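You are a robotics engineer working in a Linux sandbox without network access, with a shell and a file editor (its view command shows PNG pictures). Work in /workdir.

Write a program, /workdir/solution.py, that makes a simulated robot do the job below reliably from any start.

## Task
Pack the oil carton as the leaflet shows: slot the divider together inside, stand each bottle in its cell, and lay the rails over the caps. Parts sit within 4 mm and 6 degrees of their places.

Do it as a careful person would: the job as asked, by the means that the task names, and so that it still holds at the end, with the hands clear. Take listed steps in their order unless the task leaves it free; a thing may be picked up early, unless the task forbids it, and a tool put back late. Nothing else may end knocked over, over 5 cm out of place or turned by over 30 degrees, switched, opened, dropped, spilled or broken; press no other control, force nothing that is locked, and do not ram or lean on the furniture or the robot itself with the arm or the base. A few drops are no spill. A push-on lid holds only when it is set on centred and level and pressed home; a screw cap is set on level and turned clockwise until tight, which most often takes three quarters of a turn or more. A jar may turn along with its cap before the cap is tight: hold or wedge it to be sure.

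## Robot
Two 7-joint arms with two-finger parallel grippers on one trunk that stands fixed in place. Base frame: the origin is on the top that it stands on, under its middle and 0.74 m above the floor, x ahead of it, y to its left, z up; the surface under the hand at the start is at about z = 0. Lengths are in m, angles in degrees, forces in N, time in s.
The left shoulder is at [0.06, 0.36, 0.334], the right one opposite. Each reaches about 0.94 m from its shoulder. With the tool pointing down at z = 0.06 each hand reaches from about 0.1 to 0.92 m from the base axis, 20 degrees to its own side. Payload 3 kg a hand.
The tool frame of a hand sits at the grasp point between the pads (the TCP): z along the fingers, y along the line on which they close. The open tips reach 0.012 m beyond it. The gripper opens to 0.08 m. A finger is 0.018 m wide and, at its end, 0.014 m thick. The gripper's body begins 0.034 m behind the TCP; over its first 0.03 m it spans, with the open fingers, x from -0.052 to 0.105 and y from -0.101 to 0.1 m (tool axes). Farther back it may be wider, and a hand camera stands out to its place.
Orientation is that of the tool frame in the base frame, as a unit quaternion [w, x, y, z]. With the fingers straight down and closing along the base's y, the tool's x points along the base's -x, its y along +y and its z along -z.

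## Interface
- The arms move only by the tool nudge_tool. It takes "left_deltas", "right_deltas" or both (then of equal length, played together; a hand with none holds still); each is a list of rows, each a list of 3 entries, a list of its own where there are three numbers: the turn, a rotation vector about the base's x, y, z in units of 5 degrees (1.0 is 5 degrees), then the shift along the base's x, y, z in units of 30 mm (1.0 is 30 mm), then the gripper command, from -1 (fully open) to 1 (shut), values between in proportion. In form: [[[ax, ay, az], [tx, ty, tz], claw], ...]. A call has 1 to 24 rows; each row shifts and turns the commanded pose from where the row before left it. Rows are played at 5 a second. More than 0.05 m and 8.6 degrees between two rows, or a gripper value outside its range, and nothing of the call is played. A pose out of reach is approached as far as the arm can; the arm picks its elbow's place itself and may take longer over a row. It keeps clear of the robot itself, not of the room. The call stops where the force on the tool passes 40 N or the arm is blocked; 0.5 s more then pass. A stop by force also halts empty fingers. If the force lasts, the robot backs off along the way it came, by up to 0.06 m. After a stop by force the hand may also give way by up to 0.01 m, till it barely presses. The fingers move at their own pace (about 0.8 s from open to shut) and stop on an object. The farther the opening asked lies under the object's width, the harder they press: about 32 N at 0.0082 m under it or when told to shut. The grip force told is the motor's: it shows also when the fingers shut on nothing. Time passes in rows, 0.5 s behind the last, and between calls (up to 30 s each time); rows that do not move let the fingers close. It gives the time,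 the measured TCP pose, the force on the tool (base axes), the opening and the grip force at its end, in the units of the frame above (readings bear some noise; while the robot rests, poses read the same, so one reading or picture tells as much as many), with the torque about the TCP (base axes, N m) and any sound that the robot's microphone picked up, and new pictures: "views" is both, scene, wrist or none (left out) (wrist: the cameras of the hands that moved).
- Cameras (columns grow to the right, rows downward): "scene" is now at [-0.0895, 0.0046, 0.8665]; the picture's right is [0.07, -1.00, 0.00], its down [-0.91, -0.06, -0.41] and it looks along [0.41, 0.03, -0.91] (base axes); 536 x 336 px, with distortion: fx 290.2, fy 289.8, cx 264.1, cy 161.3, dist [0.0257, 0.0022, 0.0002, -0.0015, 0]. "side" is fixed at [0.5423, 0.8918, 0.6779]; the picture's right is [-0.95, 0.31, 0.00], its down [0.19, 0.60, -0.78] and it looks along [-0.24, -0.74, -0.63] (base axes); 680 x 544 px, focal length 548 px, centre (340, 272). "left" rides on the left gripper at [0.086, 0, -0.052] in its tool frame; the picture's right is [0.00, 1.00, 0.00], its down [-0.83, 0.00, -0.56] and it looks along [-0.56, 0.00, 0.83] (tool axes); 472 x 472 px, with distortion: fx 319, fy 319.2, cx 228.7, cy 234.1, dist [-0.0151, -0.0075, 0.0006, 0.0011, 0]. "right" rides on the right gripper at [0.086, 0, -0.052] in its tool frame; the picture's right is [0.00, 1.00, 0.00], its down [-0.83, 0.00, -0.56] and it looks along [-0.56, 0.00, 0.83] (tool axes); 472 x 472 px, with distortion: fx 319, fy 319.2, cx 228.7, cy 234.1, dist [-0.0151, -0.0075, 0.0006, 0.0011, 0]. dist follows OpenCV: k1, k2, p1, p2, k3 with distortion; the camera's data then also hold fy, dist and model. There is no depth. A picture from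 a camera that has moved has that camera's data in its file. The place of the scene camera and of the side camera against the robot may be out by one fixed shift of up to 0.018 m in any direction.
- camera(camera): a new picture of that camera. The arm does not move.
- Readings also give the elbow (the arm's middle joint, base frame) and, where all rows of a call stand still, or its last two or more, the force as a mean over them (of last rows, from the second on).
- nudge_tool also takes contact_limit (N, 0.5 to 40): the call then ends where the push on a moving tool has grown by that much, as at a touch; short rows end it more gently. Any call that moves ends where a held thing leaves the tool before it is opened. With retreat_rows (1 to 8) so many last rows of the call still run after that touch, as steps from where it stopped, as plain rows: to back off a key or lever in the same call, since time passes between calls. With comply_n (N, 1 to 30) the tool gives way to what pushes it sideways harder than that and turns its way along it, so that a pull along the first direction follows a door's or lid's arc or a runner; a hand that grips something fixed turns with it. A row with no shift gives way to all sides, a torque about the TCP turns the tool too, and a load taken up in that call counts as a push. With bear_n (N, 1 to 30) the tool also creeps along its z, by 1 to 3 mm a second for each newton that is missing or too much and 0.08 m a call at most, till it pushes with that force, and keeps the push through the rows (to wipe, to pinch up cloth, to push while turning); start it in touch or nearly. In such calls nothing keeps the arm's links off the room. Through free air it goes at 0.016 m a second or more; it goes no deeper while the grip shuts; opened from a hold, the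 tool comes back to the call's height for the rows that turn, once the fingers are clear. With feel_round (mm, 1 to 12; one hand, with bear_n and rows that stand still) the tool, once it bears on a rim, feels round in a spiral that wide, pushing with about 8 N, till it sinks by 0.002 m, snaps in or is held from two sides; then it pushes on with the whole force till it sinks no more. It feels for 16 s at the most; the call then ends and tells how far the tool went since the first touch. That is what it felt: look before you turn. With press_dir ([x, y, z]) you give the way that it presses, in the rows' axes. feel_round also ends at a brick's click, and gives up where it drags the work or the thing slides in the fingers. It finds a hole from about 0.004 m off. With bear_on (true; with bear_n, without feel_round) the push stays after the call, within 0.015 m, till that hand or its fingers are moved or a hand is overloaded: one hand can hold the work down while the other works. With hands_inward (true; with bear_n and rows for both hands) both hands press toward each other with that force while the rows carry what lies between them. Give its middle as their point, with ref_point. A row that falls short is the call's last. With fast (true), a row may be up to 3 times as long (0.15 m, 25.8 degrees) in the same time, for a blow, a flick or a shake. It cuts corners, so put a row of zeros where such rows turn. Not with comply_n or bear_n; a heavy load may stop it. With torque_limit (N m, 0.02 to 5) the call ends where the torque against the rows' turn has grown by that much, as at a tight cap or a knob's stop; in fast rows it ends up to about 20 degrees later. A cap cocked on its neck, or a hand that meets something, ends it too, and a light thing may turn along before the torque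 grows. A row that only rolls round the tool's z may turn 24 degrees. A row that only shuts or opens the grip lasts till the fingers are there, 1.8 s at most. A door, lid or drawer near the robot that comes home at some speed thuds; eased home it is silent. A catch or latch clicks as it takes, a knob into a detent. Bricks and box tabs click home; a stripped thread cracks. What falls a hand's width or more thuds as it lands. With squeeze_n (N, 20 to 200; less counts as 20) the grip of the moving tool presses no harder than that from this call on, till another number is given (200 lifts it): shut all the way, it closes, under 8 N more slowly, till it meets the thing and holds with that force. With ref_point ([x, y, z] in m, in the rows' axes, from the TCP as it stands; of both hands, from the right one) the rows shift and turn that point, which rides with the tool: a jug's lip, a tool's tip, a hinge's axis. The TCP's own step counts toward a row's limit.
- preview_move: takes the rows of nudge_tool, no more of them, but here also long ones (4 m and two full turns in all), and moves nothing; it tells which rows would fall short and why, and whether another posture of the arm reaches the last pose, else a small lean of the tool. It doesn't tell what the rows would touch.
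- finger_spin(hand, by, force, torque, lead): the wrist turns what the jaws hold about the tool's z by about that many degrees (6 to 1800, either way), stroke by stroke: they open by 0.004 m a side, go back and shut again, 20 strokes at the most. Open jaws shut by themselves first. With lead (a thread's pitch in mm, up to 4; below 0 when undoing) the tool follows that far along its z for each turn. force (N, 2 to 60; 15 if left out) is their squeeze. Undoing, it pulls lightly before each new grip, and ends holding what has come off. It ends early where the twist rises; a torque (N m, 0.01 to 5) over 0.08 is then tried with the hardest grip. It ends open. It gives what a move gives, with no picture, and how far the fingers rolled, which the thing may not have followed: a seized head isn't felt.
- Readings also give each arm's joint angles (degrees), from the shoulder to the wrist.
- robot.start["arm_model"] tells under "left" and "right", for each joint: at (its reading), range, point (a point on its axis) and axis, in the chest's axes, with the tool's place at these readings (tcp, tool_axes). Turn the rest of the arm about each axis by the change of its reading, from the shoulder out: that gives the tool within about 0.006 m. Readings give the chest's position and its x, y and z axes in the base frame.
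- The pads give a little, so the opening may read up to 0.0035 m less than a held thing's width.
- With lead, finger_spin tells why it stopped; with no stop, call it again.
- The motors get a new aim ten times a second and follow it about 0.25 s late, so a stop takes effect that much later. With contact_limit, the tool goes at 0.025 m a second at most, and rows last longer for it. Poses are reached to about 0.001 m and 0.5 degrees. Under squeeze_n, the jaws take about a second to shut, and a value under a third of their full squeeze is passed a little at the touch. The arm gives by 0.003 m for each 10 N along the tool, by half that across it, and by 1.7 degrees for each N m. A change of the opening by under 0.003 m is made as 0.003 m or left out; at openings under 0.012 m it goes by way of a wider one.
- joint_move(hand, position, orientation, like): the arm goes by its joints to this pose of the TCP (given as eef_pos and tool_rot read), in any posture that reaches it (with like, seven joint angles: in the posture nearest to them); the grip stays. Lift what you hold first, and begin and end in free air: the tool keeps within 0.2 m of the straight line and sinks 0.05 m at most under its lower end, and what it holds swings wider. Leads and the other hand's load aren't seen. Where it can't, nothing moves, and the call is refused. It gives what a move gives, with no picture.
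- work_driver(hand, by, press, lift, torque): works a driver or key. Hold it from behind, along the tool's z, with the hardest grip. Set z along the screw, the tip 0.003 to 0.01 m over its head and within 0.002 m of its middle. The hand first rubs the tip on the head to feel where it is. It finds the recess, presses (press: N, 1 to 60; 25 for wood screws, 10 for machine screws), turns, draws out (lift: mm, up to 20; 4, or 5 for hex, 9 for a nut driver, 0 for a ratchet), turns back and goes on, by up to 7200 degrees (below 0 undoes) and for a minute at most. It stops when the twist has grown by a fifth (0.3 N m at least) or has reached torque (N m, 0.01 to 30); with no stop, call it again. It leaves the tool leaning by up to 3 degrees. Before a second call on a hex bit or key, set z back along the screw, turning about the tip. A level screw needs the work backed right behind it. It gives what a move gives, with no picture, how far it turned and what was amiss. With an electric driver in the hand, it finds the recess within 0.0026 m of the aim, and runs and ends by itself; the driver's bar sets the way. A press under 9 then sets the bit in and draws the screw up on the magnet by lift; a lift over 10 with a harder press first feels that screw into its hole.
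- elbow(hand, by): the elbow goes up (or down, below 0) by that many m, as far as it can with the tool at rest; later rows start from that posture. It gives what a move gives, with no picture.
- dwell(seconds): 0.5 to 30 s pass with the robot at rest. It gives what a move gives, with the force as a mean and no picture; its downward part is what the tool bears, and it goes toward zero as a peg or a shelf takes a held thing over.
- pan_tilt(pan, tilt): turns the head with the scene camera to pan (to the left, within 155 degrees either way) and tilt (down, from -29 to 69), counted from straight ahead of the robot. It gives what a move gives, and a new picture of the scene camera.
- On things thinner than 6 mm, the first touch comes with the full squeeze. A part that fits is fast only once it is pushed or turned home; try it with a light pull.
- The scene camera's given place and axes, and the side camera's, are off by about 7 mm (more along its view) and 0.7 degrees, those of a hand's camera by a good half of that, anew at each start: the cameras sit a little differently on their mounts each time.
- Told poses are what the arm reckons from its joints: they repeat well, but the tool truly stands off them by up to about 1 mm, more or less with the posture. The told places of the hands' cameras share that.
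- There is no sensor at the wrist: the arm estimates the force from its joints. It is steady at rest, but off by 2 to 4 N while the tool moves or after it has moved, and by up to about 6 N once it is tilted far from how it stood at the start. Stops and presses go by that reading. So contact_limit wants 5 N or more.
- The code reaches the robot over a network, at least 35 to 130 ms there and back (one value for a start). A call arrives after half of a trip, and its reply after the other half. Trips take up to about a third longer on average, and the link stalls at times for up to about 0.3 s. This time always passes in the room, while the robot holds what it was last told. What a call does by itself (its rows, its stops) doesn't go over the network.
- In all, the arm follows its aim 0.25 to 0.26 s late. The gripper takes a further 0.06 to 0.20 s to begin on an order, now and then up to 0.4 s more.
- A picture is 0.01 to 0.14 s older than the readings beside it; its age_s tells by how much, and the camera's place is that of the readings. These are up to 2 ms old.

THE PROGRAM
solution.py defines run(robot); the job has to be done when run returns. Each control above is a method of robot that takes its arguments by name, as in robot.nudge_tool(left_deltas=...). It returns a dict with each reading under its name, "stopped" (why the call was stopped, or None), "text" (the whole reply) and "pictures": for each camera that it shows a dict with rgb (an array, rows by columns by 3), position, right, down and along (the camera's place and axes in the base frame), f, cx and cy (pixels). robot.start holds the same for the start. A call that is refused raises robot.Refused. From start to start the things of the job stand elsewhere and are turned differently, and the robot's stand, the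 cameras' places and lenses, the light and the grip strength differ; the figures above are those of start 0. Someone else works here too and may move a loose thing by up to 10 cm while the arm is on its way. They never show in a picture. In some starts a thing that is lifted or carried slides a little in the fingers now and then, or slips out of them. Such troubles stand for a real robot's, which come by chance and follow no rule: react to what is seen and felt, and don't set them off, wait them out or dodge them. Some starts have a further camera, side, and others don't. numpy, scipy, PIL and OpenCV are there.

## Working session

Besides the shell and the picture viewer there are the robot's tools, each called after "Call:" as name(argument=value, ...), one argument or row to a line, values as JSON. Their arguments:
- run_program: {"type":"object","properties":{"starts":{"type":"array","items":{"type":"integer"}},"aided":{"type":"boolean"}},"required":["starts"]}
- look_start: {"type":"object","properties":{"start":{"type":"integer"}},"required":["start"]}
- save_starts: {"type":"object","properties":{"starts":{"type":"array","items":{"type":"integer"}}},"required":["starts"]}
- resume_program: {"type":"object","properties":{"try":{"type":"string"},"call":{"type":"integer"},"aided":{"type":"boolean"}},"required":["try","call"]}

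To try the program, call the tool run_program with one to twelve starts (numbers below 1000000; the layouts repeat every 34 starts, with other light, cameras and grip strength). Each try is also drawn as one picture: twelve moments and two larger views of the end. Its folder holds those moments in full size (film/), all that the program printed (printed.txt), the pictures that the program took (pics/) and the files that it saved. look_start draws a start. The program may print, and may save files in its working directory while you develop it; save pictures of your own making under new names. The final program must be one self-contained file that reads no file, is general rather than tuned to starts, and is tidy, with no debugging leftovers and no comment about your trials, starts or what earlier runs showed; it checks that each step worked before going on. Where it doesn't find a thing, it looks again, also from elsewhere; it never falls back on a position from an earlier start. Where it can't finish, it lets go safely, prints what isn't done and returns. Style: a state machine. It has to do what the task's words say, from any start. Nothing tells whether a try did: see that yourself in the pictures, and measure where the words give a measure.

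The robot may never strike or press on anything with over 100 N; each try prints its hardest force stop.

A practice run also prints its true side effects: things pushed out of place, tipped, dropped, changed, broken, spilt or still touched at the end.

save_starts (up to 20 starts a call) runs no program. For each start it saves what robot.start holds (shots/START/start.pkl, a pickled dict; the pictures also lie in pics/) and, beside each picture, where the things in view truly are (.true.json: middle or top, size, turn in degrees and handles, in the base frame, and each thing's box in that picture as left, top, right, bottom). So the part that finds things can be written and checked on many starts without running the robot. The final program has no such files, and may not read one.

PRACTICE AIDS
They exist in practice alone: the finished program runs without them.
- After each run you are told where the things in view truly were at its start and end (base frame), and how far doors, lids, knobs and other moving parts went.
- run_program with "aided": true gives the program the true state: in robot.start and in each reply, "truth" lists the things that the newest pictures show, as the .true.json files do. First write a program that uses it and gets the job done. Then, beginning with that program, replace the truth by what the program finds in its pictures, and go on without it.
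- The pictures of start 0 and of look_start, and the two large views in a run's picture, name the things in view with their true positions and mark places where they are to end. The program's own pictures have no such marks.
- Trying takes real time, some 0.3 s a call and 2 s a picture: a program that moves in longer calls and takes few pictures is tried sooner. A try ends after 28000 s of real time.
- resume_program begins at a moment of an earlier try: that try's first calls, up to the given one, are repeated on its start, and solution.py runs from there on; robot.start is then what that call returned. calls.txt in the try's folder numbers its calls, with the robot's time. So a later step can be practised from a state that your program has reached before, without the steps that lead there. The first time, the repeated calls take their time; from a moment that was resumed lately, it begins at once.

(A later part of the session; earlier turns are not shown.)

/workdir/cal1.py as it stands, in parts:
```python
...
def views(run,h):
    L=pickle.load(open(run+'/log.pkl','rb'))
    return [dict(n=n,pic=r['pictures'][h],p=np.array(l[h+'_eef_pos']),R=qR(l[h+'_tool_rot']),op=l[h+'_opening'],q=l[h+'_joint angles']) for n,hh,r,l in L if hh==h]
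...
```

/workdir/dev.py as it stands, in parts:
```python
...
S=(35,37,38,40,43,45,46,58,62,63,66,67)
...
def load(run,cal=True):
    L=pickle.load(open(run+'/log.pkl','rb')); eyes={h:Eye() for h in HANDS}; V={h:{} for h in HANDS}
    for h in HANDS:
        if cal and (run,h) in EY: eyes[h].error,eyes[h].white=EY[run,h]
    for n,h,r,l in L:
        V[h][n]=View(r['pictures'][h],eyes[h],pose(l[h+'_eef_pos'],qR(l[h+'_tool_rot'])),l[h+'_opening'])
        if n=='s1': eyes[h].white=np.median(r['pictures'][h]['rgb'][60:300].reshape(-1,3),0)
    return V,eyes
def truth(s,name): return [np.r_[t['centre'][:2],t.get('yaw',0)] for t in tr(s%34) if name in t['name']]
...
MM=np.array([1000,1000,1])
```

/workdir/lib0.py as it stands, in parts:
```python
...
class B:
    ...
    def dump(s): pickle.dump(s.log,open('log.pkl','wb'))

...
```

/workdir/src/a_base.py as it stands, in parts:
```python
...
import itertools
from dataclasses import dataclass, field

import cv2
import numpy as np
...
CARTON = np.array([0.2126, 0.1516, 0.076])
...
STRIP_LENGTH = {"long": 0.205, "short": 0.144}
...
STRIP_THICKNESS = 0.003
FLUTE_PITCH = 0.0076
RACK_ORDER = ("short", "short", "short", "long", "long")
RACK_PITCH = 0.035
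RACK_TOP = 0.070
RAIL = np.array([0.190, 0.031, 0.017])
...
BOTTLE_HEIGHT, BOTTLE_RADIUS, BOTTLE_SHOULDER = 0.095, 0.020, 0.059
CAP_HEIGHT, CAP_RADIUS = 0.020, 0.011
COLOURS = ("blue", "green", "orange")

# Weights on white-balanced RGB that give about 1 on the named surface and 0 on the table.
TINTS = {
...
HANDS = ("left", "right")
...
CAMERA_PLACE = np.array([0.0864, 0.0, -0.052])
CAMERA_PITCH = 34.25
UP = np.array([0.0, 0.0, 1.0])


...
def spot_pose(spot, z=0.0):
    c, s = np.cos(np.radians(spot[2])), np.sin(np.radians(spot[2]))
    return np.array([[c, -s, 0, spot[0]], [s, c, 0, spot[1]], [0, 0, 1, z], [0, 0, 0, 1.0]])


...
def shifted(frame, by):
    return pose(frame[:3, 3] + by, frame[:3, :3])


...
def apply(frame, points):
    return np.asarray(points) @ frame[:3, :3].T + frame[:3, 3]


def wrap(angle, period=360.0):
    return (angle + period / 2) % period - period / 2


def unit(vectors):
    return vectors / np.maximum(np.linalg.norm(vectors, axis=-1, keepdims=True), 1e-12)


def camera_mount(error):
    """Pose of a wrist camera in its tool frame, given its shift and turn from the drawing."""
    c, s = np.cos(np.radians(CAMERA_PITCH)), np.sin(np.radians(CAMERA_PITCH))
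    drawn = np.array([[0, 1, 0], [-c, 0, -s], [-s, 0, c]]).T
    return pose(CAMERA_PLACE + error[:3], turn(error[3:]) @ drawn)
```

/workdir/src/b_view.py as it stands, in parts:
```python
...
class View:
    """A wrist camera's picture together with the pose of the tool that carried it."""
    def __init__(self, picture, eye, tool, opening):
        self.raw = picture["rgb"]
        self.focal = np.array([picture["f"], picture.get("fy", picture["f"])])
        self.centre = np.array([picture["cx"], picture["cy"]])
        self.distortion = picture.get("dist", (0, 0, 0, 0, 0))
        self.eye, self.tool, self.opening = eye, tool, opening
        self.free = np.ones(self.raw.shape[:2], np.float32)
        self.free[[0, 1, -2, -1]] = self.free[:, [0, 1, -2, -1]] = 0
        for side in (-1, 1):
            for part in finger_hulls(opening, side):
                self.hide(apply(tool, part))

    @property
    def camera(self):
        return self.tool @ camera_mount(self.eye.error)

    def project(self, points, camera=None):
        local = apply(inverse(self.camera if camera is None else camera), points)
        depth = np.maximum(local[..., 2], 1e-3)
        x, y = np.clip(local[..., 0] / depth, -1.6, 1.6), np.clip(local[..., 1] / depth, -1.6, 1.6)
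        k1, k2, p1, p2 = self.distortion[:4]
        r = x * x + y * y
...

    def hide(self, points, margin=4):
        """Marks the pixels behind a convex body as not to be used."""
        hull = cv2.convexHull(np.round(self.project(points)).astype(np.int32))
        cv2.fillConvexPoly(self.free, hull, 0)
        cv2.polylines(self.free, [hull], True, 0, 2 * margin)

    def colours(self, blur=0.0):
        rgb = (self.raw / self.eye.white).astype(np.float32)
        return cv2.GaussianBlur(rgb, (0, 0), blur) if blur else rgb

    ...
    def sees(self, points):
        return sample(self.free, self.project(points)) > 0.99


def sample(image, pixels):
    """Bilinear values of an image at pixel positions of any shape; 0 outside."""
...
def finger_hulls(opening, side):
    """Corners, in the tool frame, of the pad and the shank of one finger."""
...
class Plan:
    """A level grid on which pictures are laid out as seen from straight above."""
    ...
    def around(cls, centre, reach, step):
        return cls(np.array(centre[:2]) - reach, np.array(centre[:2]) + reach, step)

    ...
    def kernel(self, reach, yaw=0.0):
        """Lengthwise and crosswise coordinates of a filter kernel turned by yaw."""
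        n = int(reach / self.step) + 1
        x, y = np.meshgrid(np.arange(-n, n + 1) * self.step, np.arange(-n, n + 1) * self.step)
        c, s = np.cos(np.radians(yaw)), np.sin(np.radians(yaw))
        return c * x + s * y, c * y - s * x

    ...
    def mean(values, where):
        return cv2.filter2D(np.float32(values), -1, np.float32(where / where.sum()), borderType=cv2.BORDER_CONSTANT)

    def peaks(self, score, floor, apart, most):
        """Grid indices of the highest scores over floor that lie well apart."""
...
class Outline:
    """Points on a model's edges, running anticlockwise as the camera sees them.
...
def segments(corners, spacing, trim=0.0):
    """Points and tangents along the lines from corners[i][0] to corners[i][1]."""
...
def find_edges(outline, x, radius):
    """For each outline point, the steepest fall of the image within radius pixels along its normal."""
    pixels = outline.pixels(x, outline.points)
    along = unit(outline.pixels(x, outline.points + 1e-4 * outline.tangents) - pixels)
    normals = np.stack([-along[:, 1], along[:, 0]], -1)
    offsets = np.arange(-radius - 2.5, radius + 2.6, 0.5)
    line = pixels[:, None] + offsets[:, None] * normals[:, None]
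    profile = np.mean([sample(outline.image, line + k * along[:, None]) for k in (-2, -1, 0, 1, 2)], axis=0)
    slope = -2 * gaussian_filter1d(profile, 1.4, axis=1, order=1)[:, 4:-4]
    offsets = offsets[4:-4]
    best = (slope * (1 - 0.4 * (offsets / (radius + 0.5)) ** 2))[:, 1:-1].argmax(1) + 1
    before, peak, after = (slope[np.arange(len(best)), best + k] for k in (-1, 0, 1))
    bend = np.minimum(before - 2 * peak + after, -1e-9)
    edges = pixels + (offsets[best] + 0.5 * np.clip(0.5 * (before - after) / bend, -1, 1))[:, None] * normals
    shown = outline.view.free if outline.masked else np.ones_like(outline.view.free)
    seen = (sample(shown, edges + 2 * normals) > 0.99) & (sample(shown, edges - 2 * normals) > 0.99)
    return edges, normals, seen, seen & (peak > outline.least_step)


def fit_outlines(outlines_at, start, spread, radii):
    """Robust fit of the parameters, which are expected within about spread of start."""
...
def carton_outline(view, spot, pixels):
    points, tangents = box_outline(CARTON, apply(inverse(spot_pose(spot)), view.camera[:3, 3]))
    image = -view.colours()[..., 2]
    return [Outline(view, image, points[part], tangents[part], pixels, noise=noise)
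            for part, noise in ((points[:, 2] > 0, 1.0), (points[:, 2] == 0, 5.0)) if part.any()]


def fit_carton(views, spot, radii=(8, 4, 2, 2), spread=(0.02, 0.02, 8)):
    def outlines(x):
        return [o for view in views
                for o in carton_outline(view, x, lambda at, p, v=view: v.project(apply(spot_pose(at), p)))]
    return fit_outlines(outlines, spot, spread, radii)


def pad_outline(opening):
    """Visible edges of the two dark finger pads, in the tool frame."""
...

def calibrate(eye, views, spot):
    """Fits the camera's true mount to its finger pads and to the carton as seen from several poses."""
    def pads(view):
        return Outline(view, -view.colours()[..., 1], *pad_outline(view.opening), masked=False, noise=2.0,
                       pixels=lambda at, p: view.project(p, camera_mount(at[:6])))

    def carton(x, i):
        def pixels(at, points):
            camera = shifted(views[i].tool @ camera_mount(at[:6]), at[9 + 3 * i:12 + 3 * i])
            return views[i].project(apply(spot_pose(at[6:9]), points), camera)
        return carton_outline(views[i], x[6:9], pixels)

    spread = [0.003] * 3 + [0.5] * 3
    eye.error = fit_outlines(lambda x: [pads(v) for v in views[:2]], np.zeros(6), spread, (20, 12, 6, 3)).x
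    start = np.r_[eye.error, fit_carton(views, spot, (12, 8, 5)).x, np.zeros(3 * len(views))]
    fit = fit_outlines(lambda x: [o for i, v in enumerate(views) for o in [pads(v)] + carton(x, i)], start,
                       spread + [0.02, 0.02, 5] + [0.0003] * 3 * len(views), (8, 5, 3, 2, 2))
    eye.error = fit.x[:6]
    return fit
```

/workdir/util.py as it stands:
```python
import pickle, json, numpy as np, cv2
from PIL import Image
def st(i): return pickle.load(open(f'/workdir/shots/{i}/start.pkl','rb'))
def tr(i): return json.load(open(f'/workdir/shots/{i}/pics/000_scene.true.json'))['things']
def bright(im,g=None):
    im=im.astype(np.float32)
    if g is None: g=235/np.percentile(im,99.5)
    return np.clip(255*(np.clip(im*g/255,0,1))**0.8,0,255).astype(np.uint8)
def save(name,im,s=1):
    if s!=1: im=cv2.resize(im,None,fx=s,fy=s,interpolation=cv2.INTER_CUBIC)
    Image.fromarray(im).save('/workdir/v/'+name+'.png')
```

```bash
cd /workdir && cat > ed.py <<'E'
def rep(f,a,b,n=1):
    f='/workdir/src/'+f; s=open(f).read()
    assert s.count(a)>=1 and (n==0 or s.count(a)==n),(f,s.count(a),a[:60])
    open(f,'w').write(s.replace(a,b))
def between(f,a,b,new):
    f='/workdir/src/'+f; s=open(f).read(); i=s.index(a); j=s.index(b,i+1) if b else len(s)
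    open(f,'w').write(s[:i]+new+s[j:])
E
python - <<'E'
from ed import *
rep('a_base.py','from dataclasses import dataclass, field\n','from dataclasses import dataclass, field\nfrom functools import cached_property\n')
between('b_view.py','        self.free = np.ones','    @property\n    def camera','''
    @cached_property
    def free(self):
        """1 at the pixels that neither the fingers nor the picture's border take up."""
        mask = np.zeros(self.raw.shape[:2], np.float32)
        mask[2:-2, 2:-2] = 1
        for side in (-1, 1):
            for part in finger_hulls(self.opening, side):
                self.hide(apply(self.tool, part), mask)
        return mask

''')
between('b_view.py','    def hide(','    def colours','''    def hide(self, points, mask=None):
        """Marks the pixels behind a convex body as not to be used."""
        mask = self.free if mask is None else mask
        hull = cv2.convexHull(np.round(self.project(points)).astype(np.int32))
        cv2.fillConvexPoly(mask, hull, 0)
        cv2.polylines(mask, [hull], True, 0, 7)

''')
rep('b_view.py','np.ones_like(outline.view.free)','np.ones_like(outline.image)')
between('b_view.py','def calibrate(',None,'''def pad_sighting(view):
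    return Outline(view, -view.colours()[..., 1], *pad_outline(view.opening), masked=False, noise=2.0,
                   pixels=lambda at, points: view.project(points, camera_mount(at[:6])))


def calibrate_on_pads(eye, views):
    """Finds the camera's place on its mount from where the open pads show."""
    shifts = np.array(list(itertools.product(np.arange(-0.016, 0.017, 0.001), repeat=3)))
    score = np.zeros(len(shifts))
    drawn = camera_mount(np.zeros(6))
    for view in views:
        points, tangents = (part[::3] for part in pad_outline(view.opening))
        along = unit(view.project(points + 1e-4 * tangents, drawn) - view.project(points, drawn))
        outward = 3.5 * np.stack([-along[:, 1], along[:, 0]], -1)
        pixels = view.project(points - shifts[:, None], drawn)
        light = np.log(view.colours(1.5)[..., 1] + 0.1)
        score += np.clip(sample(light, pixels + outward) - sample(light, pixels - outward), -0.3, 0.5).mean(1)
    start = np.r_[shifts[score.argmax()], 0, 0, 0]
    eye.error = fit_outlines(lambda x: [pad_sighting(v) for v in views], start, MOUNT_SPREAD, (6, 3, 2)).x


def calibrate_on_carton(eye, views, spot):
    """Fits the camera's mount to its pads and to the carton as seen from several poses."""
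    def carton(x, i):
        def pixels(at, points):
            camera = shifted(views[i].tool @ camera_mount(at[:6]), at[9 + 3 * i:12 + 3 * i])
            return views[i].project(apply(spot_pose(at[6:9]), points), camera)
        return carton_outline(views[i], x[6:9], pixels)

    start = np.r_[eye.error, fit_carton(views, spot, (12, 8, 5)).x, np.zeros(3 * len(views))]
    spread = MOUNT_SPREAD + (0.02, 0.02, 5) + (0.0003,) * 3 * len(views)
    fit = fit_outlines(lambda x: [o for i, v in enumerate(views) for o in [pad_sighting(v)] + carton(x, i)],
                       start, spread, (8, 5, 3, 2, 2))
    eye.error = fit.x[:6]
    return fit

''')
rep('a_base.py','CAMERA_PITCH = 34.25\n','CAMERA_PITCH = 34.25\nMOUNT_SPREAD = (0.004, 0.004, 0.004, 0.3, 0.3, 0.3)\n')
E
cat > t3.py <<'E'
from dev import *
import time
for s in S:
    run=f'runs/005_start{s}'; V,eyes=load(run,False); c=truth(s,'carton')[0]
    for h in HANDS:
        vs=[V[h][k] for k in ('s2','s1','c0','c1') if k in V[h]]
        t=time.time(); calibrate_on_pads(eyes[h],[V[h][k] for k in ('s0','s1','s2')]); e0=eyes[h].error.copy(); f=calibrate_on_carton(eyes[h],vs,c+[.004,-.003,2])
        EY[run,h]=(eyes[h].error,eyes[h].white)
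        print(s,h[0],f.x[:3]*1000,f.x[3:6],(e0-f.x[:6])[3:],(f.x[6:9]-c)*MM,'%.2f %.2f'%(f.support,abs(f.x[9:]).max()*1000),'%.1fs'%(time.time()-t))
pickle.dump(EY,open('eyes.pkl','wb'))
rows=[]
for s in S[:8]:
    V,eyes=load(f'runs/005_start{s}'); 
    for i,name in ((0,'pre0'),(0,'grip0'),(4,'pre4')):
        if name not in V['left']: continue
        v=V['left'][name]; T=sorted(truth(s,'strip'),key=lambda t:t[1]); t=T[i]; t[2]=wrap(t[2],180)
        X,Y=np.meshgrid(np.arange(-110,110,1/6)/1000,np.arange(3,-3,-1/6)/1000)
        im=sample(v.colours(),v.project(apply(spot_pose(t,.07),np.stack([X,Y,0*X],-1))))
        rows.append(np.uint8(np.clip(im*170,0,255))); rows.append(np.zeros((3,)+im.shape[1:],np.uint8))
save('a',np.vstack(rows))
E
python t3.py
```

```text
35 l [-4.62  2.49  3.81] [-0.08 -0.38  0.1 ] [-0.04  0.33 -0.06] [0.07 0.1  0.29] 0.96 0.27 0.6s
35 r [-9.39 -1.29 10.97] [ 0.18 -0.33 -0.18] [0.   0.31 0.07] [-0.06 -1.07  0.2 ] 0.94 0.24 0.5s
37 l [ 3.47 -1.04  3.39] [ 0.09 -0.22 -0.1 ] [0.03 0.2  0.02] [-0.34 -0.79 -0.52] 0.92 0.13 0.5s
37 r [-6.52 -4.36  5.94] [ 0.2  -0.03  0.04] [-0.05  0.03 -0.13] [-0.71 -0.15 -0.47] 0.88 0.18 0.6s
38 l [-1.8   1.35  7.77] [-0.37 -0.29 -0.44] [0.23 0.25 0.45] [-0.69  0.49  0.3 ] 0.90 0.28 0.6s
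38 r [-4.82 -1.15 10.01] [-0.03  0.05  0.27] [-0.08 -0.04 -0.25] [-0.6   0.82  0.39] 0.93 0.17 0.5s
40 l [-3.65 -0.95  2.16] [-0.19 -0.15 -0.21] [0.19 0.15 0.18] [-0.52  0.75  0.39] 0.95 0.35 0.5s
40 r [ 0.97  5.34 -6.48] [-0.04 -0.17 -0.31] [0.06 0.19 0.25] [-0.92  0.31  0.58] 0.89 0.25 0.5s
43 l [-4.96 -3.54  5.97] [-0.19  0.   -0.03] [0.03 0.05 0.08] [-0.15 -0.02  0.1 ] 0.95 0.18 0.5s
43 r [-1.7  -0.59  0.65] [-0.42 -0.2  -0.14] [0.19 0.21 0.21] [-0.25 -0.07 -0.01] 0.93 0.14 0.6s
45 l [-1.03 -2.46 -0.05] [-0.28  0.16 -0.23] [ 0.16 -0.13  0.25] [-0.    0.14  0.31] 0.97 0.43 0.5s
45 r [-5.83  0.75  4.03] [-0.12  0.04  0.24] [-0.07 -0.03 -0.12] [-0.4  -0.08  0.35] 0.97 0.12 0.4s
46 l [-4.95 -1.96 -0.16] [-0.29  0.    0.15] [0.05 0.02 0.03] [-0.01 -0.07  0.05] 0.92 0.24 0.5s
46 r [-8.58  1.77  9.47] [-0.23  0.05  0.16] [-0.   -0.05 -0.04] [-0.38 -0.04  0.08] 0.88 0.31 0.5s
58 l [-4.44  3.74  3.16] [-0.2   0.03  0.01] [ 0.07 -0.03  0.05] [-0.39 -0.06  0.37] 0.94 0.27 0.6s
58 r [ 2.79 -0.86  0.62] [ 0.27  0.16 -0.04] [-0.03 -0.13 -0.1 ] [-0.52  0.26  0.27] 0.94 0.21 0.5s
62 l [-4.6   0.46  3.56] [-0.26 -0.14 -0.36] [0.23 0.13 0.3 ] [-0.07 -0.03 -0.17] 0.92 0.18 0.5s
62 r [ 0.17  1.01 -5.12] [ 0.02  0.22 -0.28] [ 0.08 -0.18  0.17] [-0.15 -0.5  -0.23] 0.88 0.23 0.5s
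63 l [ 7.94  2.77 -5.39] [ 0.1   0.33 -0.4 ] [ 0.13 -0.27  0.24] [-0.18 -0.01  0.01] 0.92 0.16 0.5s
63 r [-2.6   3.88  2.73] [-0.02 -0.11 -0.19] [0.09 0.1  0.13] [-0.11 -0.41  0.04] 0.89 0.21 0.6s
66 l [-3.66 -1.54  7.85] [0.09 0.29 0.14] [-0.1  -0.23 -0.14] [ 0.42 -0.02  0.38] 0.94 0.25 0.5s
66 r [ 3.07 -0.03  3.34] [ 0.2   0.11 -0.46] [ 0.1  -0.1   0.27] [-0.81 -0.81  0.45] 0.93 0.29 0.5s
67 l [-2.13 -1.55 10.02] [ 0.08 -0.03  0.08] [-0.01  0.01 -0.07] [0.62 0.02 0.03] 0.98 0.21 0.5s
67 r [-5.17 -0.61  5.56] [-0.16 -0.01 -0.14] [0.07 0.02 0.17] [ 0.1  -0.04 -0.01] 0.99 0.34 0.5s
```

View /workdir/v/a.png

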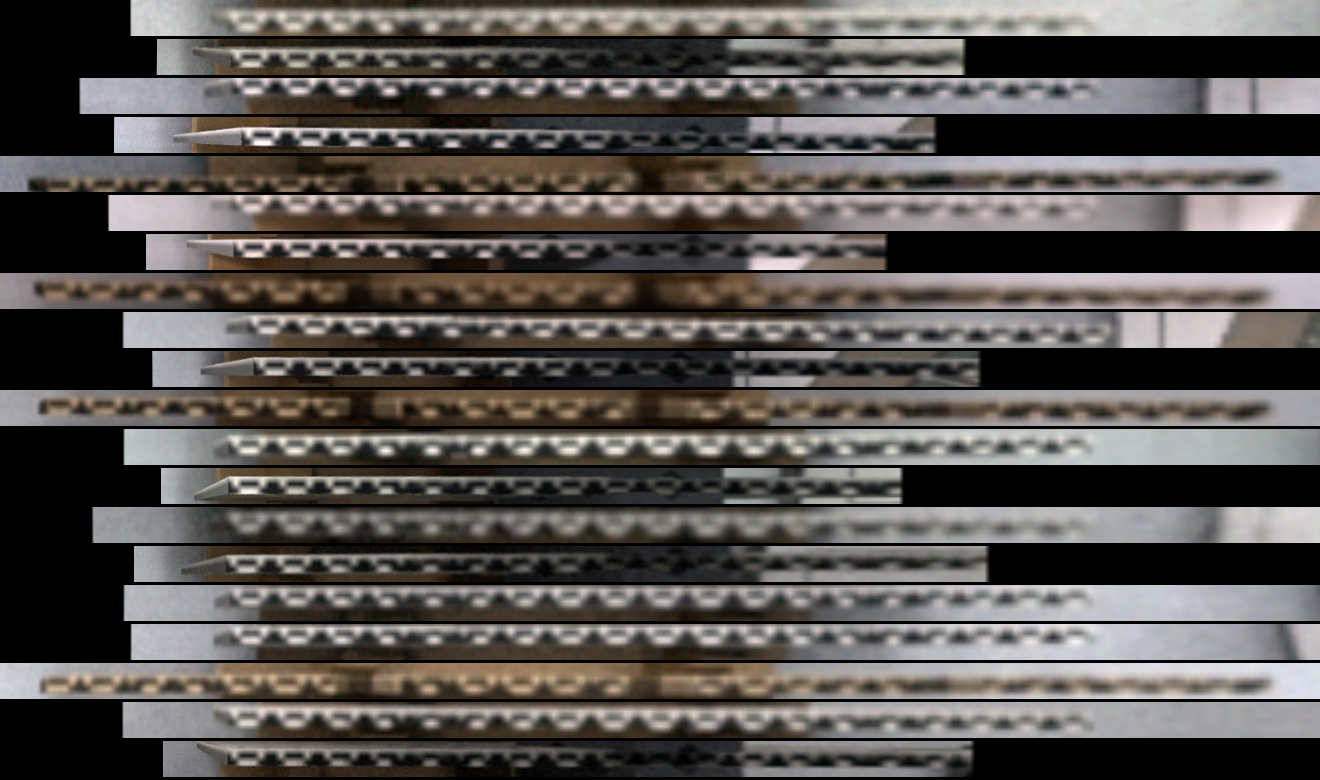

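```bash
cd /workdir && cat > t3.py <<'E'
from dev import *
from scipy.optimize import minimize
X,Y=np.meshgrid(np.arange(-108,108,1/6)/1000,np.arange(2.5,-2.51,-1/6)/1000)
out={}
for kind,i,names in (('short',0,('pre0','near0','rack')),('long',4,('pre4','near4'))):
    items=[]
    for s in S:
        V,eyes=load(f'runs/005_start{s}'); T=sorted(truth(s,'strip'),key=lambda t:t[1]); t=T[i]
        if kind=='short': print(s,[round(a[2]) for a in T],end='; ')
        t[2]=wrap(t[2],180)
        for n in names[:2]:
            if n in V['left']: items.append([V['left'][n],V['left'][n].colours()[...,1].copy(),t.copy(),s,n])
    def get(it,t,img=None): 
        u=it[0].project(apply(spot_pose(t,.07),np.stack([X,Y,0*X],-1))); return sample(it[1] if img is None else img,u),(u.min(-1)>3)&(u.max(-1)<468)
    def hp(a): return a-cv2.blur(a,(46,1))
    L=STRIP_LENGTH[kind]/2; M=(abs(X)<L-.003)&(abs(Y)<.0013)
    ref=None
    it=[a for a in items if a[3]==(43 if kind=='short' else 40)][0]
    best=max(((np.abs(hp(get(it,it[2]+[0,dy/1e3,da])[0]))[M].mean(),dy,da) for dy in np.arange(-2,2,.2) for da in np.arange(-1,1,.1)))
    ref=hp(get(it,it[2]+[0,best[1]/1e3,best[2]])[0])
    for rnd in range(2):
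        acc=0;n=0;W=0
        for it in items:
            def sc(d):
                a,ok=get(it,it[2]+np.array(d)/MM); a=hp(a); m=M&ok; return -np.corrcoef(a[m],ref[m])[0,1]
            if rnd==0:
                d0=min(((sc(d),d) for d in itertools.product(np.arange(-3,3.1,1.5),np.arange(-2,2.1,1),(-.5,0,.5))))[1]
            else: d0=(0,0,0)
            r=minimize(sc,d0,method='Nelder-Mead',options=dict(initial_simplex=np.array(d0)+np.vstack([np.zeros(3),np.eye(3)*.4]),xatol=.03,fatol=1e-3))
            it[2]=it[2]+r.x/MM
            if rnd==0: print('%d%s(%.1f %.2f)'%(it[3],it[4][0],r.x[0],-r.fun),end=' ')
            if -r.fun>.6:
                a,ok=get(it,it[2],it[0].colours()); acc=acc+a*ok[...,None]; W=W+ok[...,None]
        mean=acc/np.maximum(W,1); ref=hp(np.float32(mean[...,1]))
    out[kind]=mean; print()
pickle.dump(out,open('tex.pkl','wb'))
rows=[]
for k,m in out.items():
    im=np.uint8(np.clip(m*200,0,255))
    for half in (im[:,:648],im[:,648:]):
        rows.append(cv2.resize(half,None,fx=2,fy=2,interpolation=cv2.INTER_CUBIC))
        r=np.full((22,1296,3),255,np.uint8)
        for a in range(0,108):
            x0=a-108 if len(rows)%4==1 else a
            cv2.line(r,(a*12,0),(a*12,8 if x0%5==0 else 4),(255,0,0),1)
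            if x0%10==0: cv2.putText(r,str(x0),(a*12-10,20),0,.4,(255,0,0),1)
        rows.append(r)
save('a',np.vstack(rows))
E
python t3.py
```

```text
35 [-177, -177, -177, -177, -177]; 37 [-176, -176, -176, -176, -176]; 38 [-177, -177, -177, -177, -177]; 40 [178, 178, 178, 178, 178]; 43 [-173, -173, -173, -173, -173]; 45 [-171, -171, -171, -171, -171]; 46 [161, 161, 161, 161, 161]; 58 [-153, -153, -153, -153, -153]; 62 [180, 180, 180, 180, 180]; 63 [-164, -164, -164, -164, -164]; 66 [-178, -178, -178, -178, -178]; 67 [-180, -180, -180, -180, -180]; 35p(-0.0 0.96) 35n(0.1 0.95) 37p(0.7 0.98) 37n(0.3 0.96) 38p(0.4 0.98) 38n(0.6 0.97) 40p(3.2 0.98) 40n(-3.5 0.89) 43p(-0.0 1.00) 43n(0.2 0.94) 45p(-0.1 0.97) 45n(-0.3 0.96) 46p(0.3 0.99) 46n(0.5 0.99) 58p(-0.0 0.99) 58n(0.0 0.96) 62p(0.2 0.98) 62n(0.2 0.94) 66p(-0.1 0.98) 66n(-0.1 0.94) 67p(0.9 0.98) 67n(1.1 0.94) 
37p(0.5 0.95) 37n(0.8 0.94) 38p(-0.3 0.97) 38n(-0.2 0.93) 40p(-0.0 1.00) 40n(-0.3 0.94) 46p(-0.4 0.97) 46n(-0.1 0.89) 62p(0.2 0.95) 62n(-0.2 0.94) 66p(-0.7 0.95) 66n(-0.8 0.95) 
```

View /workdir/v/a.png

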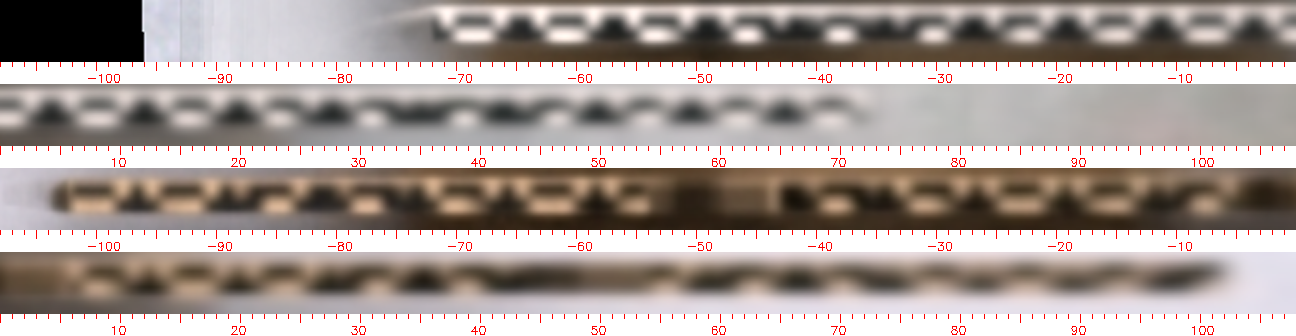

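```bash
cd /workdir && cat > t3.py <<'E'
from dev import *
T=pickle.load(open('tex.pkl','rb')); x=np.arange(-108,108,1/6); y=np.arange(2.5,-2.51,-1/6)
for k,m in T.items():
    L=STRIP_LENGTH[k]*500; g=np.log(m[...,1]+.05); g=g-cv2.blur(g,(46,1)); w=abs(x)<L-2
    if k=='long': w&=(abs(abs(x)-49)>6)&(abs(x)>6)
    P=max(np.arange(7.4,8,.005),key=lambda P:(abs((g[:,w]*np.exp(-2j*np.pi*x[w]/P)).mean(1))**2).sum())
    c=(g[:,w]*np.exp(-2j*np.pi*x[w]/P)).mean(1); ph=np.angle(c[abs(c).argmax()])
    print(k,P,-ph/2/np.pi*P); print((c*np.exp(-1j*ph)).real[::2]*10); print((c*np.exp(-1j*ph)).imag[::2]*10); print(m[:,w,1].mean(1)[::2])
print(y[::2])
E
python t3.py
```

```text
short 7.654999999999995 0.30435455021154484
[-0.05 -0.09 -0.14 -0.26 -0.36 -0.03  1.22  2.62  3.44  3.23  2.21  1.1   0.42  0.11  0.03  0.02]
[-0.01 -0.01 -0.   -0.   -0.01 -0.01 -0.01 -0.01 -0.01  0.01  0.02  0.01 -0.01 -0.02 -0.03 -0.04]
[0.66 0.83 0.97 0.92 0.76 0.63 0.57 0.58 0.61 0.64 0.63 0.58 0.55 0.53 0.53 0.53]
long 7.7699999999999925 0.3341400516583886
[-0.02 -0.1  -0.22 -0.42 -0.64 -0.64  0.25  1.51  2.44  2.68  2.16  1.26  0.55  0.12 -0.01 -0.03]
[ 0.01  0.   -0.01 -0.04 -0.07 -0.1  -0.08 -0.05 -0.01  0.01  0.04  0.05  0.04  0.03  0.02  0.01]
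[0.76 0.74 0.72 0.67 0.57 0.47 0.43 0.44 0.47 0.53 0.59 0.64 0.65 0.65 0.64 0.64]
[ 2.5   2.17  1.83  1.5   1.17  0.83  0.5   0.17 -0.17 -0.5  -0.83 -1.17 -1.5  -1.83 -2.17 -2.5 ]
```

```bash
cd /workdir && python - <<'E'
from ed import *
rep('a_base.py','FLUTE_PITCH = 0.0076\n','FLUTE_PITCH = {"long": 0.00777, "short": 0.007655}\nFLUTE_CREST = np.array([0.0, -0.00075])\n')
rep('a_base.py','COLOURS = ("blue", "green", "orange")\n','COLOURS = ("blue", "green", "orange")\nTABLE = ((-0.12, -0.90), (0.74, 0.90))\n')
E
cat > src/c_find.py <<'E'

# ---------------------------------------------------------------- finding the parts

def ring(radius, z, count=24):
    angles = np.linspace(0, 2 * np.pi, count, endpoint=False)
    return np.stack([radius * np.cos(angles), radius * np.sin(angles), np.full(count, z)], -1)


def box_corners(size, z=0.0):
    return np.array(list(itertools.product((-size[0] / 2, size[0] / 2), (-size[1] / 2, size[1] / 2), (z, z + size[2]))))


def bottle_hull():
    return np.vstack([ring(BOTTLE_RADIUS, 0), ring(BOTTLE_RADIUS, BOTTLE_SHOULDER), ring(CAP_RADIUS, BOTTLE_HEIGHT)])


def cap_outline(eye):
    """Silhouette of the cap of a bottle that stands at the origin, seen from the point eye."""
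    graze = np.arccos(min(1.0, CAP_RADIUS / np.hypot(*eye[:2])))
    facing = np.arctan2(eye[1], eye[0])
    angles = facing + np.linspace(-np.pi, np.pi, 40, endpoint=False)
    near = np.abs(angles - facing) < graze
    top, bottom = BOTTLE_HEIGHT - 0.0006, BOTTLE_HEIGHT - CAP_HEIGHT + 0.0003
    radius = CAP_RADIUS - 0.0003
    points = np.stack([radius * np.cos(angles), radius * np.sin(angles), np.where(near, bottom, top)], -1)
    tangents = np.stack([-np.sin(angles), np.cos(angles), 0 * angles], -1)
    if graze > 1.2:
        left, right = (CAP_RADIUS * np.array([np.cos(facing + a), np.sin(facing + a)]) for a in (-graze, graze))
        sides = segments([((*left, top), (*left, bottom)), ((*right, bottom), (*right, top))], 0.003, 0.003)
        points, tangents = np.vstack([points, sides[0]]), np.vstack([tangents, sides[1]])
    return points, tangents


def fit_bottle(views, colour, place, z=0.0, radii=(4, 2, 2)):
    """Fits the place (x, y) of an upright bottle that stands at height z."""
    def outlines(x):
        return [Outline(view, view.tint(colour), *cap_outline(view.camera[:3, 3] - (*x, z)), least_step=0.025,
                        pixels=lambda at, p, v=view: v.project(p + (*at, z))) for view in views]
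    return fit_outlines(outlines, place[:2], (0.01, 0.01), radii)


def find_bottles(views, plan, z=0.0):
    """Upright bottles as (colour, place, score), the surest first."""
    u, v = plan.kernel(0.017)
    radius = np.hypot(u, v)
    found = []
    for colour in COLOURS:
        total, count = np.zeros(plan.x.shape), np.zeros(plan.x.shape)
        for view in views:
            tint = view.tint(colour)
            top, shown = plan.lay(view, tint, z + BOTTLE_HEIGHT)
            shoulder, _ = plan.lay(view, tint, z + BOTTLE_SHOULDER + 0.005)
            disc, rim = radius < 0.0095, (radius > 0.0125) & (radius < 0.016)
            lit = plan.mean(top, disc)
            score = lit - 0.6 * np.maximum(plan.mean(top, rim), 0) - 2 * np.sqrt(plan.mean(np.maximum(lit - top, 0) ** 2, radius < 0.007)) * 0.5
            score = np.minimum(score, 5 * plan.mean(shoulder, disc))
            shown = plan.mean(shown, disc) > 0.99
            total += np.where(shown, score, 0)
            count += shown
        score = total / np.maximum(count, 1)
        for at in plan.peaks(score, 0.25, 0.03, 8):
            place = np.array([plan.x[at], plan.y[at]])
            seeing = [view for view in views if view.sees(np.r_[place, z + BOTTLE_HEIGHT])]
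            fit = fit_bottle(seeing, colour, place, z)
            found.append((colour, fit.x, score[at], fit.support, count[at]))
    return sorted(found, key=lambda item: -item[2])


def best_turned(plan, yaws, score_at, floor, apart, most):
    """Spots at which a template scores best, over the given yaws."""
    best, best_yaw = np.full(plan.x.shape, -np.inf), np.zeros(plan.x.shape)
    for yaw in yaws:
        score = score_at(yaw)
        best_yaw[score > best] = yaw
        best = np.maximum(best, score)
    return [(np.array([plan.x[at], plan.y[at], best_yaw[at]]), best[at]) for at in plan.peaks(best, floor, apart, most)]


def blend(plan, views, feature, z):
    """Mean of a feature over the views at height z, and where any of them shows the grid."""
    laid = [plan.lay(view, feature(view), z) for view in views]
    count = sum(shown.astype(np.float32) for _, shown in laid)
    return sum(values * shown for values, shown in laid) / np.maximum(count, 1), count > 0


def inside(u, v, length, width):
    return (np.abs(u) < length / 2) & (np.abs(v) < width / 2)


def find_carton(views, plan):
    """The best fit of the carton's outline among the large brown patches."""
    brown, shown = blend(plan, views, View.brown, CARTON[2] * 0.8)
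    brown = np.where(shown, brown, 0.5)

    def score_at(yaw):
        u, v = plan.kernel(0.16, yaw)
        body = inside(u, v, *CARTON[:2])
        return plan.mean(brown, body) - plan.mean(brown, inside(u, v, *CARTON[:2] + 0.04) & ~body)

    fits = []
    for spot, _ in best_turned(plan, range(0, 180, 5), score_at, 0.25, 0.03, 4):
        seeing = [view for view in views if view.sees(apply(spot_pose(spot), box_corners(CARTON))).mean() > 0.45]
        if seeing:
            fits.append(fit_carton(seeing, spot, (24, 16, 10, 6, 3, 2), (0.03, 0.03, 10)))
    return max(fits, key=lambda fit: fit.support, default=None)


def fit_rail(views, spot, z=RAIL[2], radii=(6, 3, 2)):
    """Fits the spot of a rail whose top lies level at height z."""
    corners = np.array([(1, 1, 0), (-1, 1, 0), (-1, -1, 0), (1, -1, 0)]) * RAIL / 2
    lines = list(zip(corners, np.roll(corners, -1, 0)))
    sides, ends = segments(lines[0::2], 0.006, 0.004), segments(lines[1::2], 0.002, 0.004)
    points, tangents = np.vstack([sides[0], ends[0]]), np.vstack([sides[1], ends[1]])
    outlines = [Outline(view, view.tint("card"), points, tangents,
                        lambda at, p, v=view: v.project(apply(spot_pose(at, z), p))) for view in views]
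    return fit_outlines(lambda x: outlines, spot, (0.02, 0.02, 8), radii)


def find_rails(views, plan, z=RAIL[2]):
    """Rails that lie level with their tops at height z, the surest first."""
    card, shown = blend(plan, views, lambda view: np.clip(view.tint("card") / 0.6, 0, 1) * view.brown(), z)
    card = np.where(shown, card, 0.5)

    def score_at(yaw):
        u, v = plan.kernel(0.115, yaw)
        top = inside(u, v, *RAIL[:2] - 0.003)
        halo = inside(u, v, *RAIL[:2] + 0.03) & ~inside(u, v, *RAIL[:2] + 0.008)
        return plan.mean(card, top) - plan.mean(card, halo)

    found = []
    for spot, score in best_turned(plan, range(0, 180, 3), score_at, 0.4, 0.04, 8):
        seeing = [view for view in views if view.sees(apply(spot_pose(spot, z), box_corners(RAIL * (1, 1, 0)))).mean() > 0.45]
        if seeing:
            found.append((fit_rail(seeing, spot, z, (10, 6, 3, 2)), score))
    return found


def find_rack(views, plan, known):
    """Rough spot of the rack: brown strips beside grey ones, away from the known things' hulls."""
    def cleared(view, image):
        mask = np.ones_like(image)
        for hull in known:
            view.hide(hull, mask)
        return image * mask

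    def dark(view):
        light = view.colours(1.0).mean(-1)
        return cleared(view, np.maximum(view.brown(), np.clip((0.75 - light) / 0.25, 0, 1)))

    brown, _ = blend(plan, views, lambda view: cleared(view, view.brown()), 0.04)
    solid, _ = blend(plan, views, dark, 0.04)

    def score_at(yaw):
        u, v = plan.kernel(0.17, yaw)
        long, short = inside(u, v - 0.052, 0.205, 0.05), inside(u, v + 0.03, 0.144, 0.1)
        halo = inside(u, v, 0.25, 0.21) & ~inside(u, v - 0.052, 0.215, 0.07) & ~inside(u, v, 0.16, 0.18)
        return np.minimum(plan.mean(brown, long), plan.mean(solid, short)) - plan.mean(solid, halo)

    return best_turned(plan, range(-180, 180, 6), score_at, 0.1, 0.1, 2)


def fit_flutes(view, spot, strips, reach, yaws, z=RACK_TOP, step=0.0005):
    """Finds parallel strips, given as (kind, sideways offset), by the flutes that show on their top edges.

    A crest of the flutes lies at each strip's middle. Returns the best spot within reach
    (lengthwise, sideways) of the given one, and how clearly each strip shows there.
    """
    half = np.array([max(STRIP_LENGTH[kind] for kind, _ in strips) / 2 + reach[0] + 0.01,
                     max(abs(offset) for _, offset in strips) + reach[1] + 0.004])
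    nx, ny = np.ceil(half / step).astype(int)
    rx, ry = np.ceil(np.array(reach) / step).astype(int)
    plan = Plan.around(spot, np.hypot(*half), step)
    light, shown = plan.lay(view, np.log(view.colours()[..., 1] + 0.1), z)
    layers = np.dstack([light, shown]).astype(np.float32)
    period = round(FLUTE_PITCH["long"] / step) | 1
    best = (-np.inf, None, None)
    for yaw in spot[2] + np.asarray(yaws):
        frame = spot_pose((*spot[:2], yaw))
        corner = (apply(frame, (-nx * step, -ny * step, 0))[:2] - plan.low) / step
        turned = cv2.warpAffine(layers, np.c_[frame[:2, :2], corner], (2 * nx + 1, 2 * ny + 1),
                                flags=cv2.INTER_LINEAR | cv2.WARP_INVERSE_MAP)
        seen = np.float32(cv2.blur(turned[..., 1], (period, 1)) > 0.99)
        ripple = cv2.GaussianBlur(turned[..., 0] - cv2.blur(turned[..., 0], (period, 1)), (0, 0), 0.0004 / step) * seen
        ripple /= np.sqrt(cv2.blur(ripple ** 2, (period, round(0.002 / step) | 1)) + 0.03 ** 2)
        parts = []
        for kind, offset in strips:
            n = round(STRIP_LENGTH[kind] / 2 / step)
            wave = np.float32(np.cos(2 * np.pi * np.arange(-n, n + 1) * step / FLUTE_PITCH[kind]))[None] / n
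            rows = slice(ny + round(offset / step) - ry, ny + round(offset / step) + ry + 1)
            part = cv2.filter2D(ripple[rows], -1, wave) - 0.4 * cv2.blur(seen[rows], (2 * n + 1, 1))
            parts.append(part[:, nx - rx:nx + rx + 1])
        score = np.sum(parts, axis=0)
        j, i = np.add(np.unravel_index(score[1:-1, 1:-1].argmax(), (2 * ry - 1, 2 * rx - 1)), 1)
        (di, rise_i), (dj, rise_j) = summit(score[j, i - 1:i + 2]), summit(score[j - 1:j + 2, i])
        if score[j, i] + rise_i + rise_j > best[0]:
            centre = apply(frame, (*(np.array([i + di - rx, j + dj - ry]) * step - FLUTE_CREST), 0))
            best = (score[j, i] + rise_i + rise_j, np.r_[centre[:2], yaw], np.array([part[j, i] for part in parts]))
    return best[1:]


def summit(values):
    """Place and extra height of the top of the parabola through three values."""
    slope, bend = (values[2] - values[0]) / 2, min(values[0] - 2 * values[1] + values[2], -1e-9)
    place = np.clip(-slope / bend, -1, 1)
    return place, slope * place / 2

E
cat > t3.py <<'E'
from dev import *
import time
for s in S:
    V,eyes=load(f'runs/005_start{s}'); vs=[V[h][k] for h in HANDS for k in ('s0','s1','s2')]
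    t=time.time(); B=find_bottles(vs,Plan(*TABLE,.002)); t1=time.time()
    T=[(t['name'].split()[0],np.array(t['centre'][:2])) for t in tr(s%34) if 'bottle' in t['name']]
    err=[min((np.linalg.norm(b[1]-p) for b in B if b[0]==c),default=9)*1000 for c,p in T]
    print(s,'B',len(B),'maxerr %.1f'%max(err),' '.join('%s%.2f/%.1f/%d'%(b[0][0],b[2],b[3],b[4]) for b in B[9:15]),[sum(b[0]==c for b in B[:12]) for c in COLOURS],'minsup %.2f'%min(b[3] for b in B[:12]))
    c=find_carton(vs,Plan(*TABLE,.005)); t2=time.time(); d=c.x-truth(s,'carton')[0]; d[2]=wrap(d[2],180)
    R=find_rails(vs,Plan(*TABLE,.003)); t3=time.time()
    print('   C',d*MM,'%.2f'%c.support,'R',' '.join('%.2f/%.2f'%(sc,f.support) for f,sc in R))
    known=[apply(spot_pose(c.x),box_corners(CARTON))]+[apply(spot_pose(f.x),box_corners(RAIL)) for f,_ in R[:3]]+[bottle_hull()+(*b[1],0) for b in B[:12]]
    K=find_rack(vs,Plan(*TABLE,.005),known); t4=time.time()
    T=np.array(sorted(truth(s,'strip'),key=lambda t:t[1])); T[:,2]=wrap(T[:,2],180); g=T.mean(0)
    comb=[(k,(i-2)*RACK_PITCH) for i,k in enumerate(RACK_ORDER)]
    sp,sc=fit_flutes(V['left']['rack'],K[0][0],comb,(.04,.04),np.arange(-12,12.1,.5)); t5=time.time()
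    print('   K',(K[0][0]-g)*MM,[round(float(k[1]),2) for k in K],(sp-g)*MM,sc,np.diff([t,t1,t2,t3,t4,t5]).round(1))
E
python t3.py
```

```text
35 B 20 maxerr 195.0 gnan/0.8/3 gnan/0.8/2 gnan/0.8/3 onan/0.8/3 onan/0.2/4 onan/0.9/1 [8, 4, 0] minsup 0.12
   C [-0.17 -0.4   0.38] 0.88 R 0.98/0.75 0.96/1.00 0.90/0.88 0.70/0.40 0.70/0.54 0.68/0.53 0.64/0.45 0.63/0.39
   K [0.  5.8 3. ] [0.7, 0.31] [0.14 0.34 0.  ] [1.19 1.16 1.15 0.9  1.05] [2.8 0.7 1.2 0.8 1.4]
37 B 22 maxerr 201.1 gnan/0.1/4 gnan/1.0/2 gnan/1.0/2 gnan/0.2/1 gnan/0.9/3 onan/0.1/2 [8, 4, 0] minsup 0.09
   C [-0.34 -0.7  -0.55] 0.81 R 0.95/0.99 0.90/0.95 0.87/0.72 0.70/0.53 0.68/0.52 0.64/0.50 0.63/0.33 0.63/0.49
   K [ 1.4 -5.   2. ] [0.74, 0.26] [ 0.99 -0.86  0.5 ] [1.32 1.33 1.34 1.02 1.17] [2.6 0.7 1.  0.7 1.3]
38 B 24 maxerr 260.0 gnan/1.0/3 gnan/0.2/4 gnan/0.8/3 gnan/0.1/4 gnan/0.0/2 gnan/0.2/1 [8, 4, 0] minsup 0.05
   C [-0.49  0.51  0.32] 0.84 R 0.99/0.93 0.96/0.95 0.92/0.94 0.73/0.48 0.71/0.48 0.69/0.50 0.67/0.47 0.66/0.57
   K [-1.  8.  3.] [0.68, 0.28] [ 0.13 -0.7  -0.5 ] [1.08 1.21 1.25 0.91 1.08] [2.6 0.6 1.  0.8 1.4]
40 B 24 maxerr 356.3 gnan/0.9/2 gnan/0.9/2 gnan/0.0/4 gnan/0.1/4 gnan/0.1/4 gnan/0.9/3 [8, 4, 0] minsup 0.03
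   C [-0.57  0.3   0.47] 0.84 R 0.98/0.97 0.97/1.00 0.90/0.90 0.71/0.58 0.71/0.54 0.71/0.56 0.70/0.54 0.65/0.44
   K [-4.4  1.  -4. ] [0.67, 0.27] [-0.   0.5  0. ] [1.29 1.32 1.35 1.   1.16] [2.7 0.7 1.  0.8 1.4]
43 B 23 maxerr 168.0 gnan/1.0/4 gnan/0.9/3 gnan/1.0/4 gnan/0.0/2 gnan/0.2/1 gnan/0.2/1 [8, 4, 0] minsup 0.09
   C [-0.23 -0.11  0.05] 0.92 R 0.97/1.00 0.97/0.97 0.94/0.93 0.71/0.51 0.70/0.54 0.70/0.54 0.67/0.56 0.66/0.48
   K [-0.4 -3.8 -1. ] [0.74, 0.28] [0.21 0.24 0.  ] [1.31 1.32 1.34 0.99 1.13] [2.6 0.7 1.  0.8 1.4]
45 B 21 maxerr 286.3 gnan/0.8/4 gnan/0.8/3 gnan/0.1/1 g0.75/1.0/2 onan/0.9/4 onan/0.2/3 [8, 4, 0] minsup 0.05
   C [-0.23 -0.06  0.38] 0.91 R 0.97/0.99 0.93/0.97 0.93/0.86 0.70/0.54 0.70/0.53 0.68/0.52 0.68/0.51 0.66/0.48
   K [-3.6 -1.8 -3. ] [0.7, 0.24] [ 0.69 -0.76 -0.5 ] [1.12 1.19 1.19 0.84 1.02] [2.6 0.7 1.  0.8 1.3]
46 B 21 maxerr 441.7 gnan/0.9/3 gnan/0.9/3 gnan/0.8/3 gnan/0.0/1 onan/0.1/4 onan/0.1/2 [8, 4, 0] minsup 0.06
   C [-0.17 -0.26  0.05] 0.84 R 0.95/1.00 0.93/1.00 0.93/1.00 0.69/0.54 0.69/0.54 0.68/0.54 0.68/0.54 0.66/0.60
   K [ 4.2 -0.8  1. ] [0.64, 0.23] [ 0.16 -0.53  0.  ] [1.26 1.27 1.3  0.97 1.13] [2.4 0.7 0.9 0.7 1.3]
58 B 23 maxerr 304.8 gnan/0.9/3 gnan/1.0/4 gnan/0.0/2 gnan/0.0/2 gnan/0.2/1 g0.70/1.0/1 [8, 4, 0] minsup 0.03
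   C [-0.45  0.03  0.25] 0.88 R 0.99/0.89 0.98/0.93 0.91/0.93 0.72/0.50 0.71/0.49 0.71/0.45 0.71/0.47 0.65/0.57
   K [4.8 1.4 3. ] [0.74, 0.24] [ 0.29 -0.48  0.  ] [1.28 1.28 1.31 1.01 1.14] [2.5 0.7 1.  0.7 1.2]
62 B 23 maxerr 82.1 gnan/0.9/2 gnan/1.0/4 gnan/0.9/4 gnan/0.1/2 g0.31/0.4/1 g0.30/0.5/1 [8, 4, 0] minsup 0.12
   C [-0.01 -0.15 -0.23] 0.80 R 0.99/0.96 0.98/1.00 0.94/1.00 0.73/0.52 0.73/0.56 0.72/0.56 0.71/0.64 0.68/0.53
   K [3. 4. 6.] [0.7, 0.26] [-0.1  -0.18  0.  ] [1.24 1.3  1.32 1.02 1.09] [2.  0.6 0.9 0.7 1.3]
63 B 22 maxerr 270.3 gnan/0.9/4 gnan/0.1/4 gnan/0.9/2 gnan/0.2/3 gnan/0.8/2 onan/0.3/2 [8, 4, 0] minsup 0.05
   C [-0.23 -2.32  0.05] 0.77 R 0.98/1.00 0.97/0.83 0.94/0.99 0.73/0.58 0.71/0.41 0.70/0.40 0.70/0.65 0.68/0.59
   K [-2.8 -4.   2. ] [0.7, 0.22] [ 0.48 -0.28  0.  ] [1.24 1.26 1.31 1.03 1.15] [2.6 0.7 0.9 0.7 1.2]
66 B 20 maxerr 226.9 gnan/0.8/3 gnan/0.9/3 gnan/0.9/3 onan/0.2/2 onan/0.1/2 onan/0.1/2 [8, 4, 0] minsup 0.14
   C [ 0.16 -0.34  0.28] 0.83 R 0.97/0.95 0.94/0.98 0.87/0.87 0.72/0.57 0.67/0.58 0.66/0.57 0.62/0.64 0.61/0.49
   K [-5.8 12.  10. ] [0.63, 0.27] [0.16 0.03 0.5 ] [1.31 1.32 1.31 0.96 1.13] [2.2 0.6 0.9 0.7 1.2]
67 B 21 maxerr 285.7 gnan/0.8/4 gnan/1.0/3 gnan/0.9/2 gnan/0.2/1 onan/0.2/2 onan/0.1/2 [8, 4, 0] minsup 0.07
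   C [ 0.28 -0.28 -0.06] 0.98 R 0.98/0.93 0.96/0.98 0.77/0.71 0.71/0.53 0.71/0.44 0.70/0.54 0.69/0.53 0.55/0.33
   K [-2. -4. -6.] [0.7, 0.27] [ 0.81 -0.42  0.5 ] [1.19 1.19 1.21 0.88 1.08] [2.3 0.6 0.9 0.7 1.2]built:442: RuntimeWarning: invalid value encountered in sqrt
  score = lit - 0.6 * np.maximum(plan.mean(top, rim), 0) - 2 * np.sqrt(plan.mean(np.maximum(lit - top, 0) ** 2, radius < 0.007)) * 0.5
```

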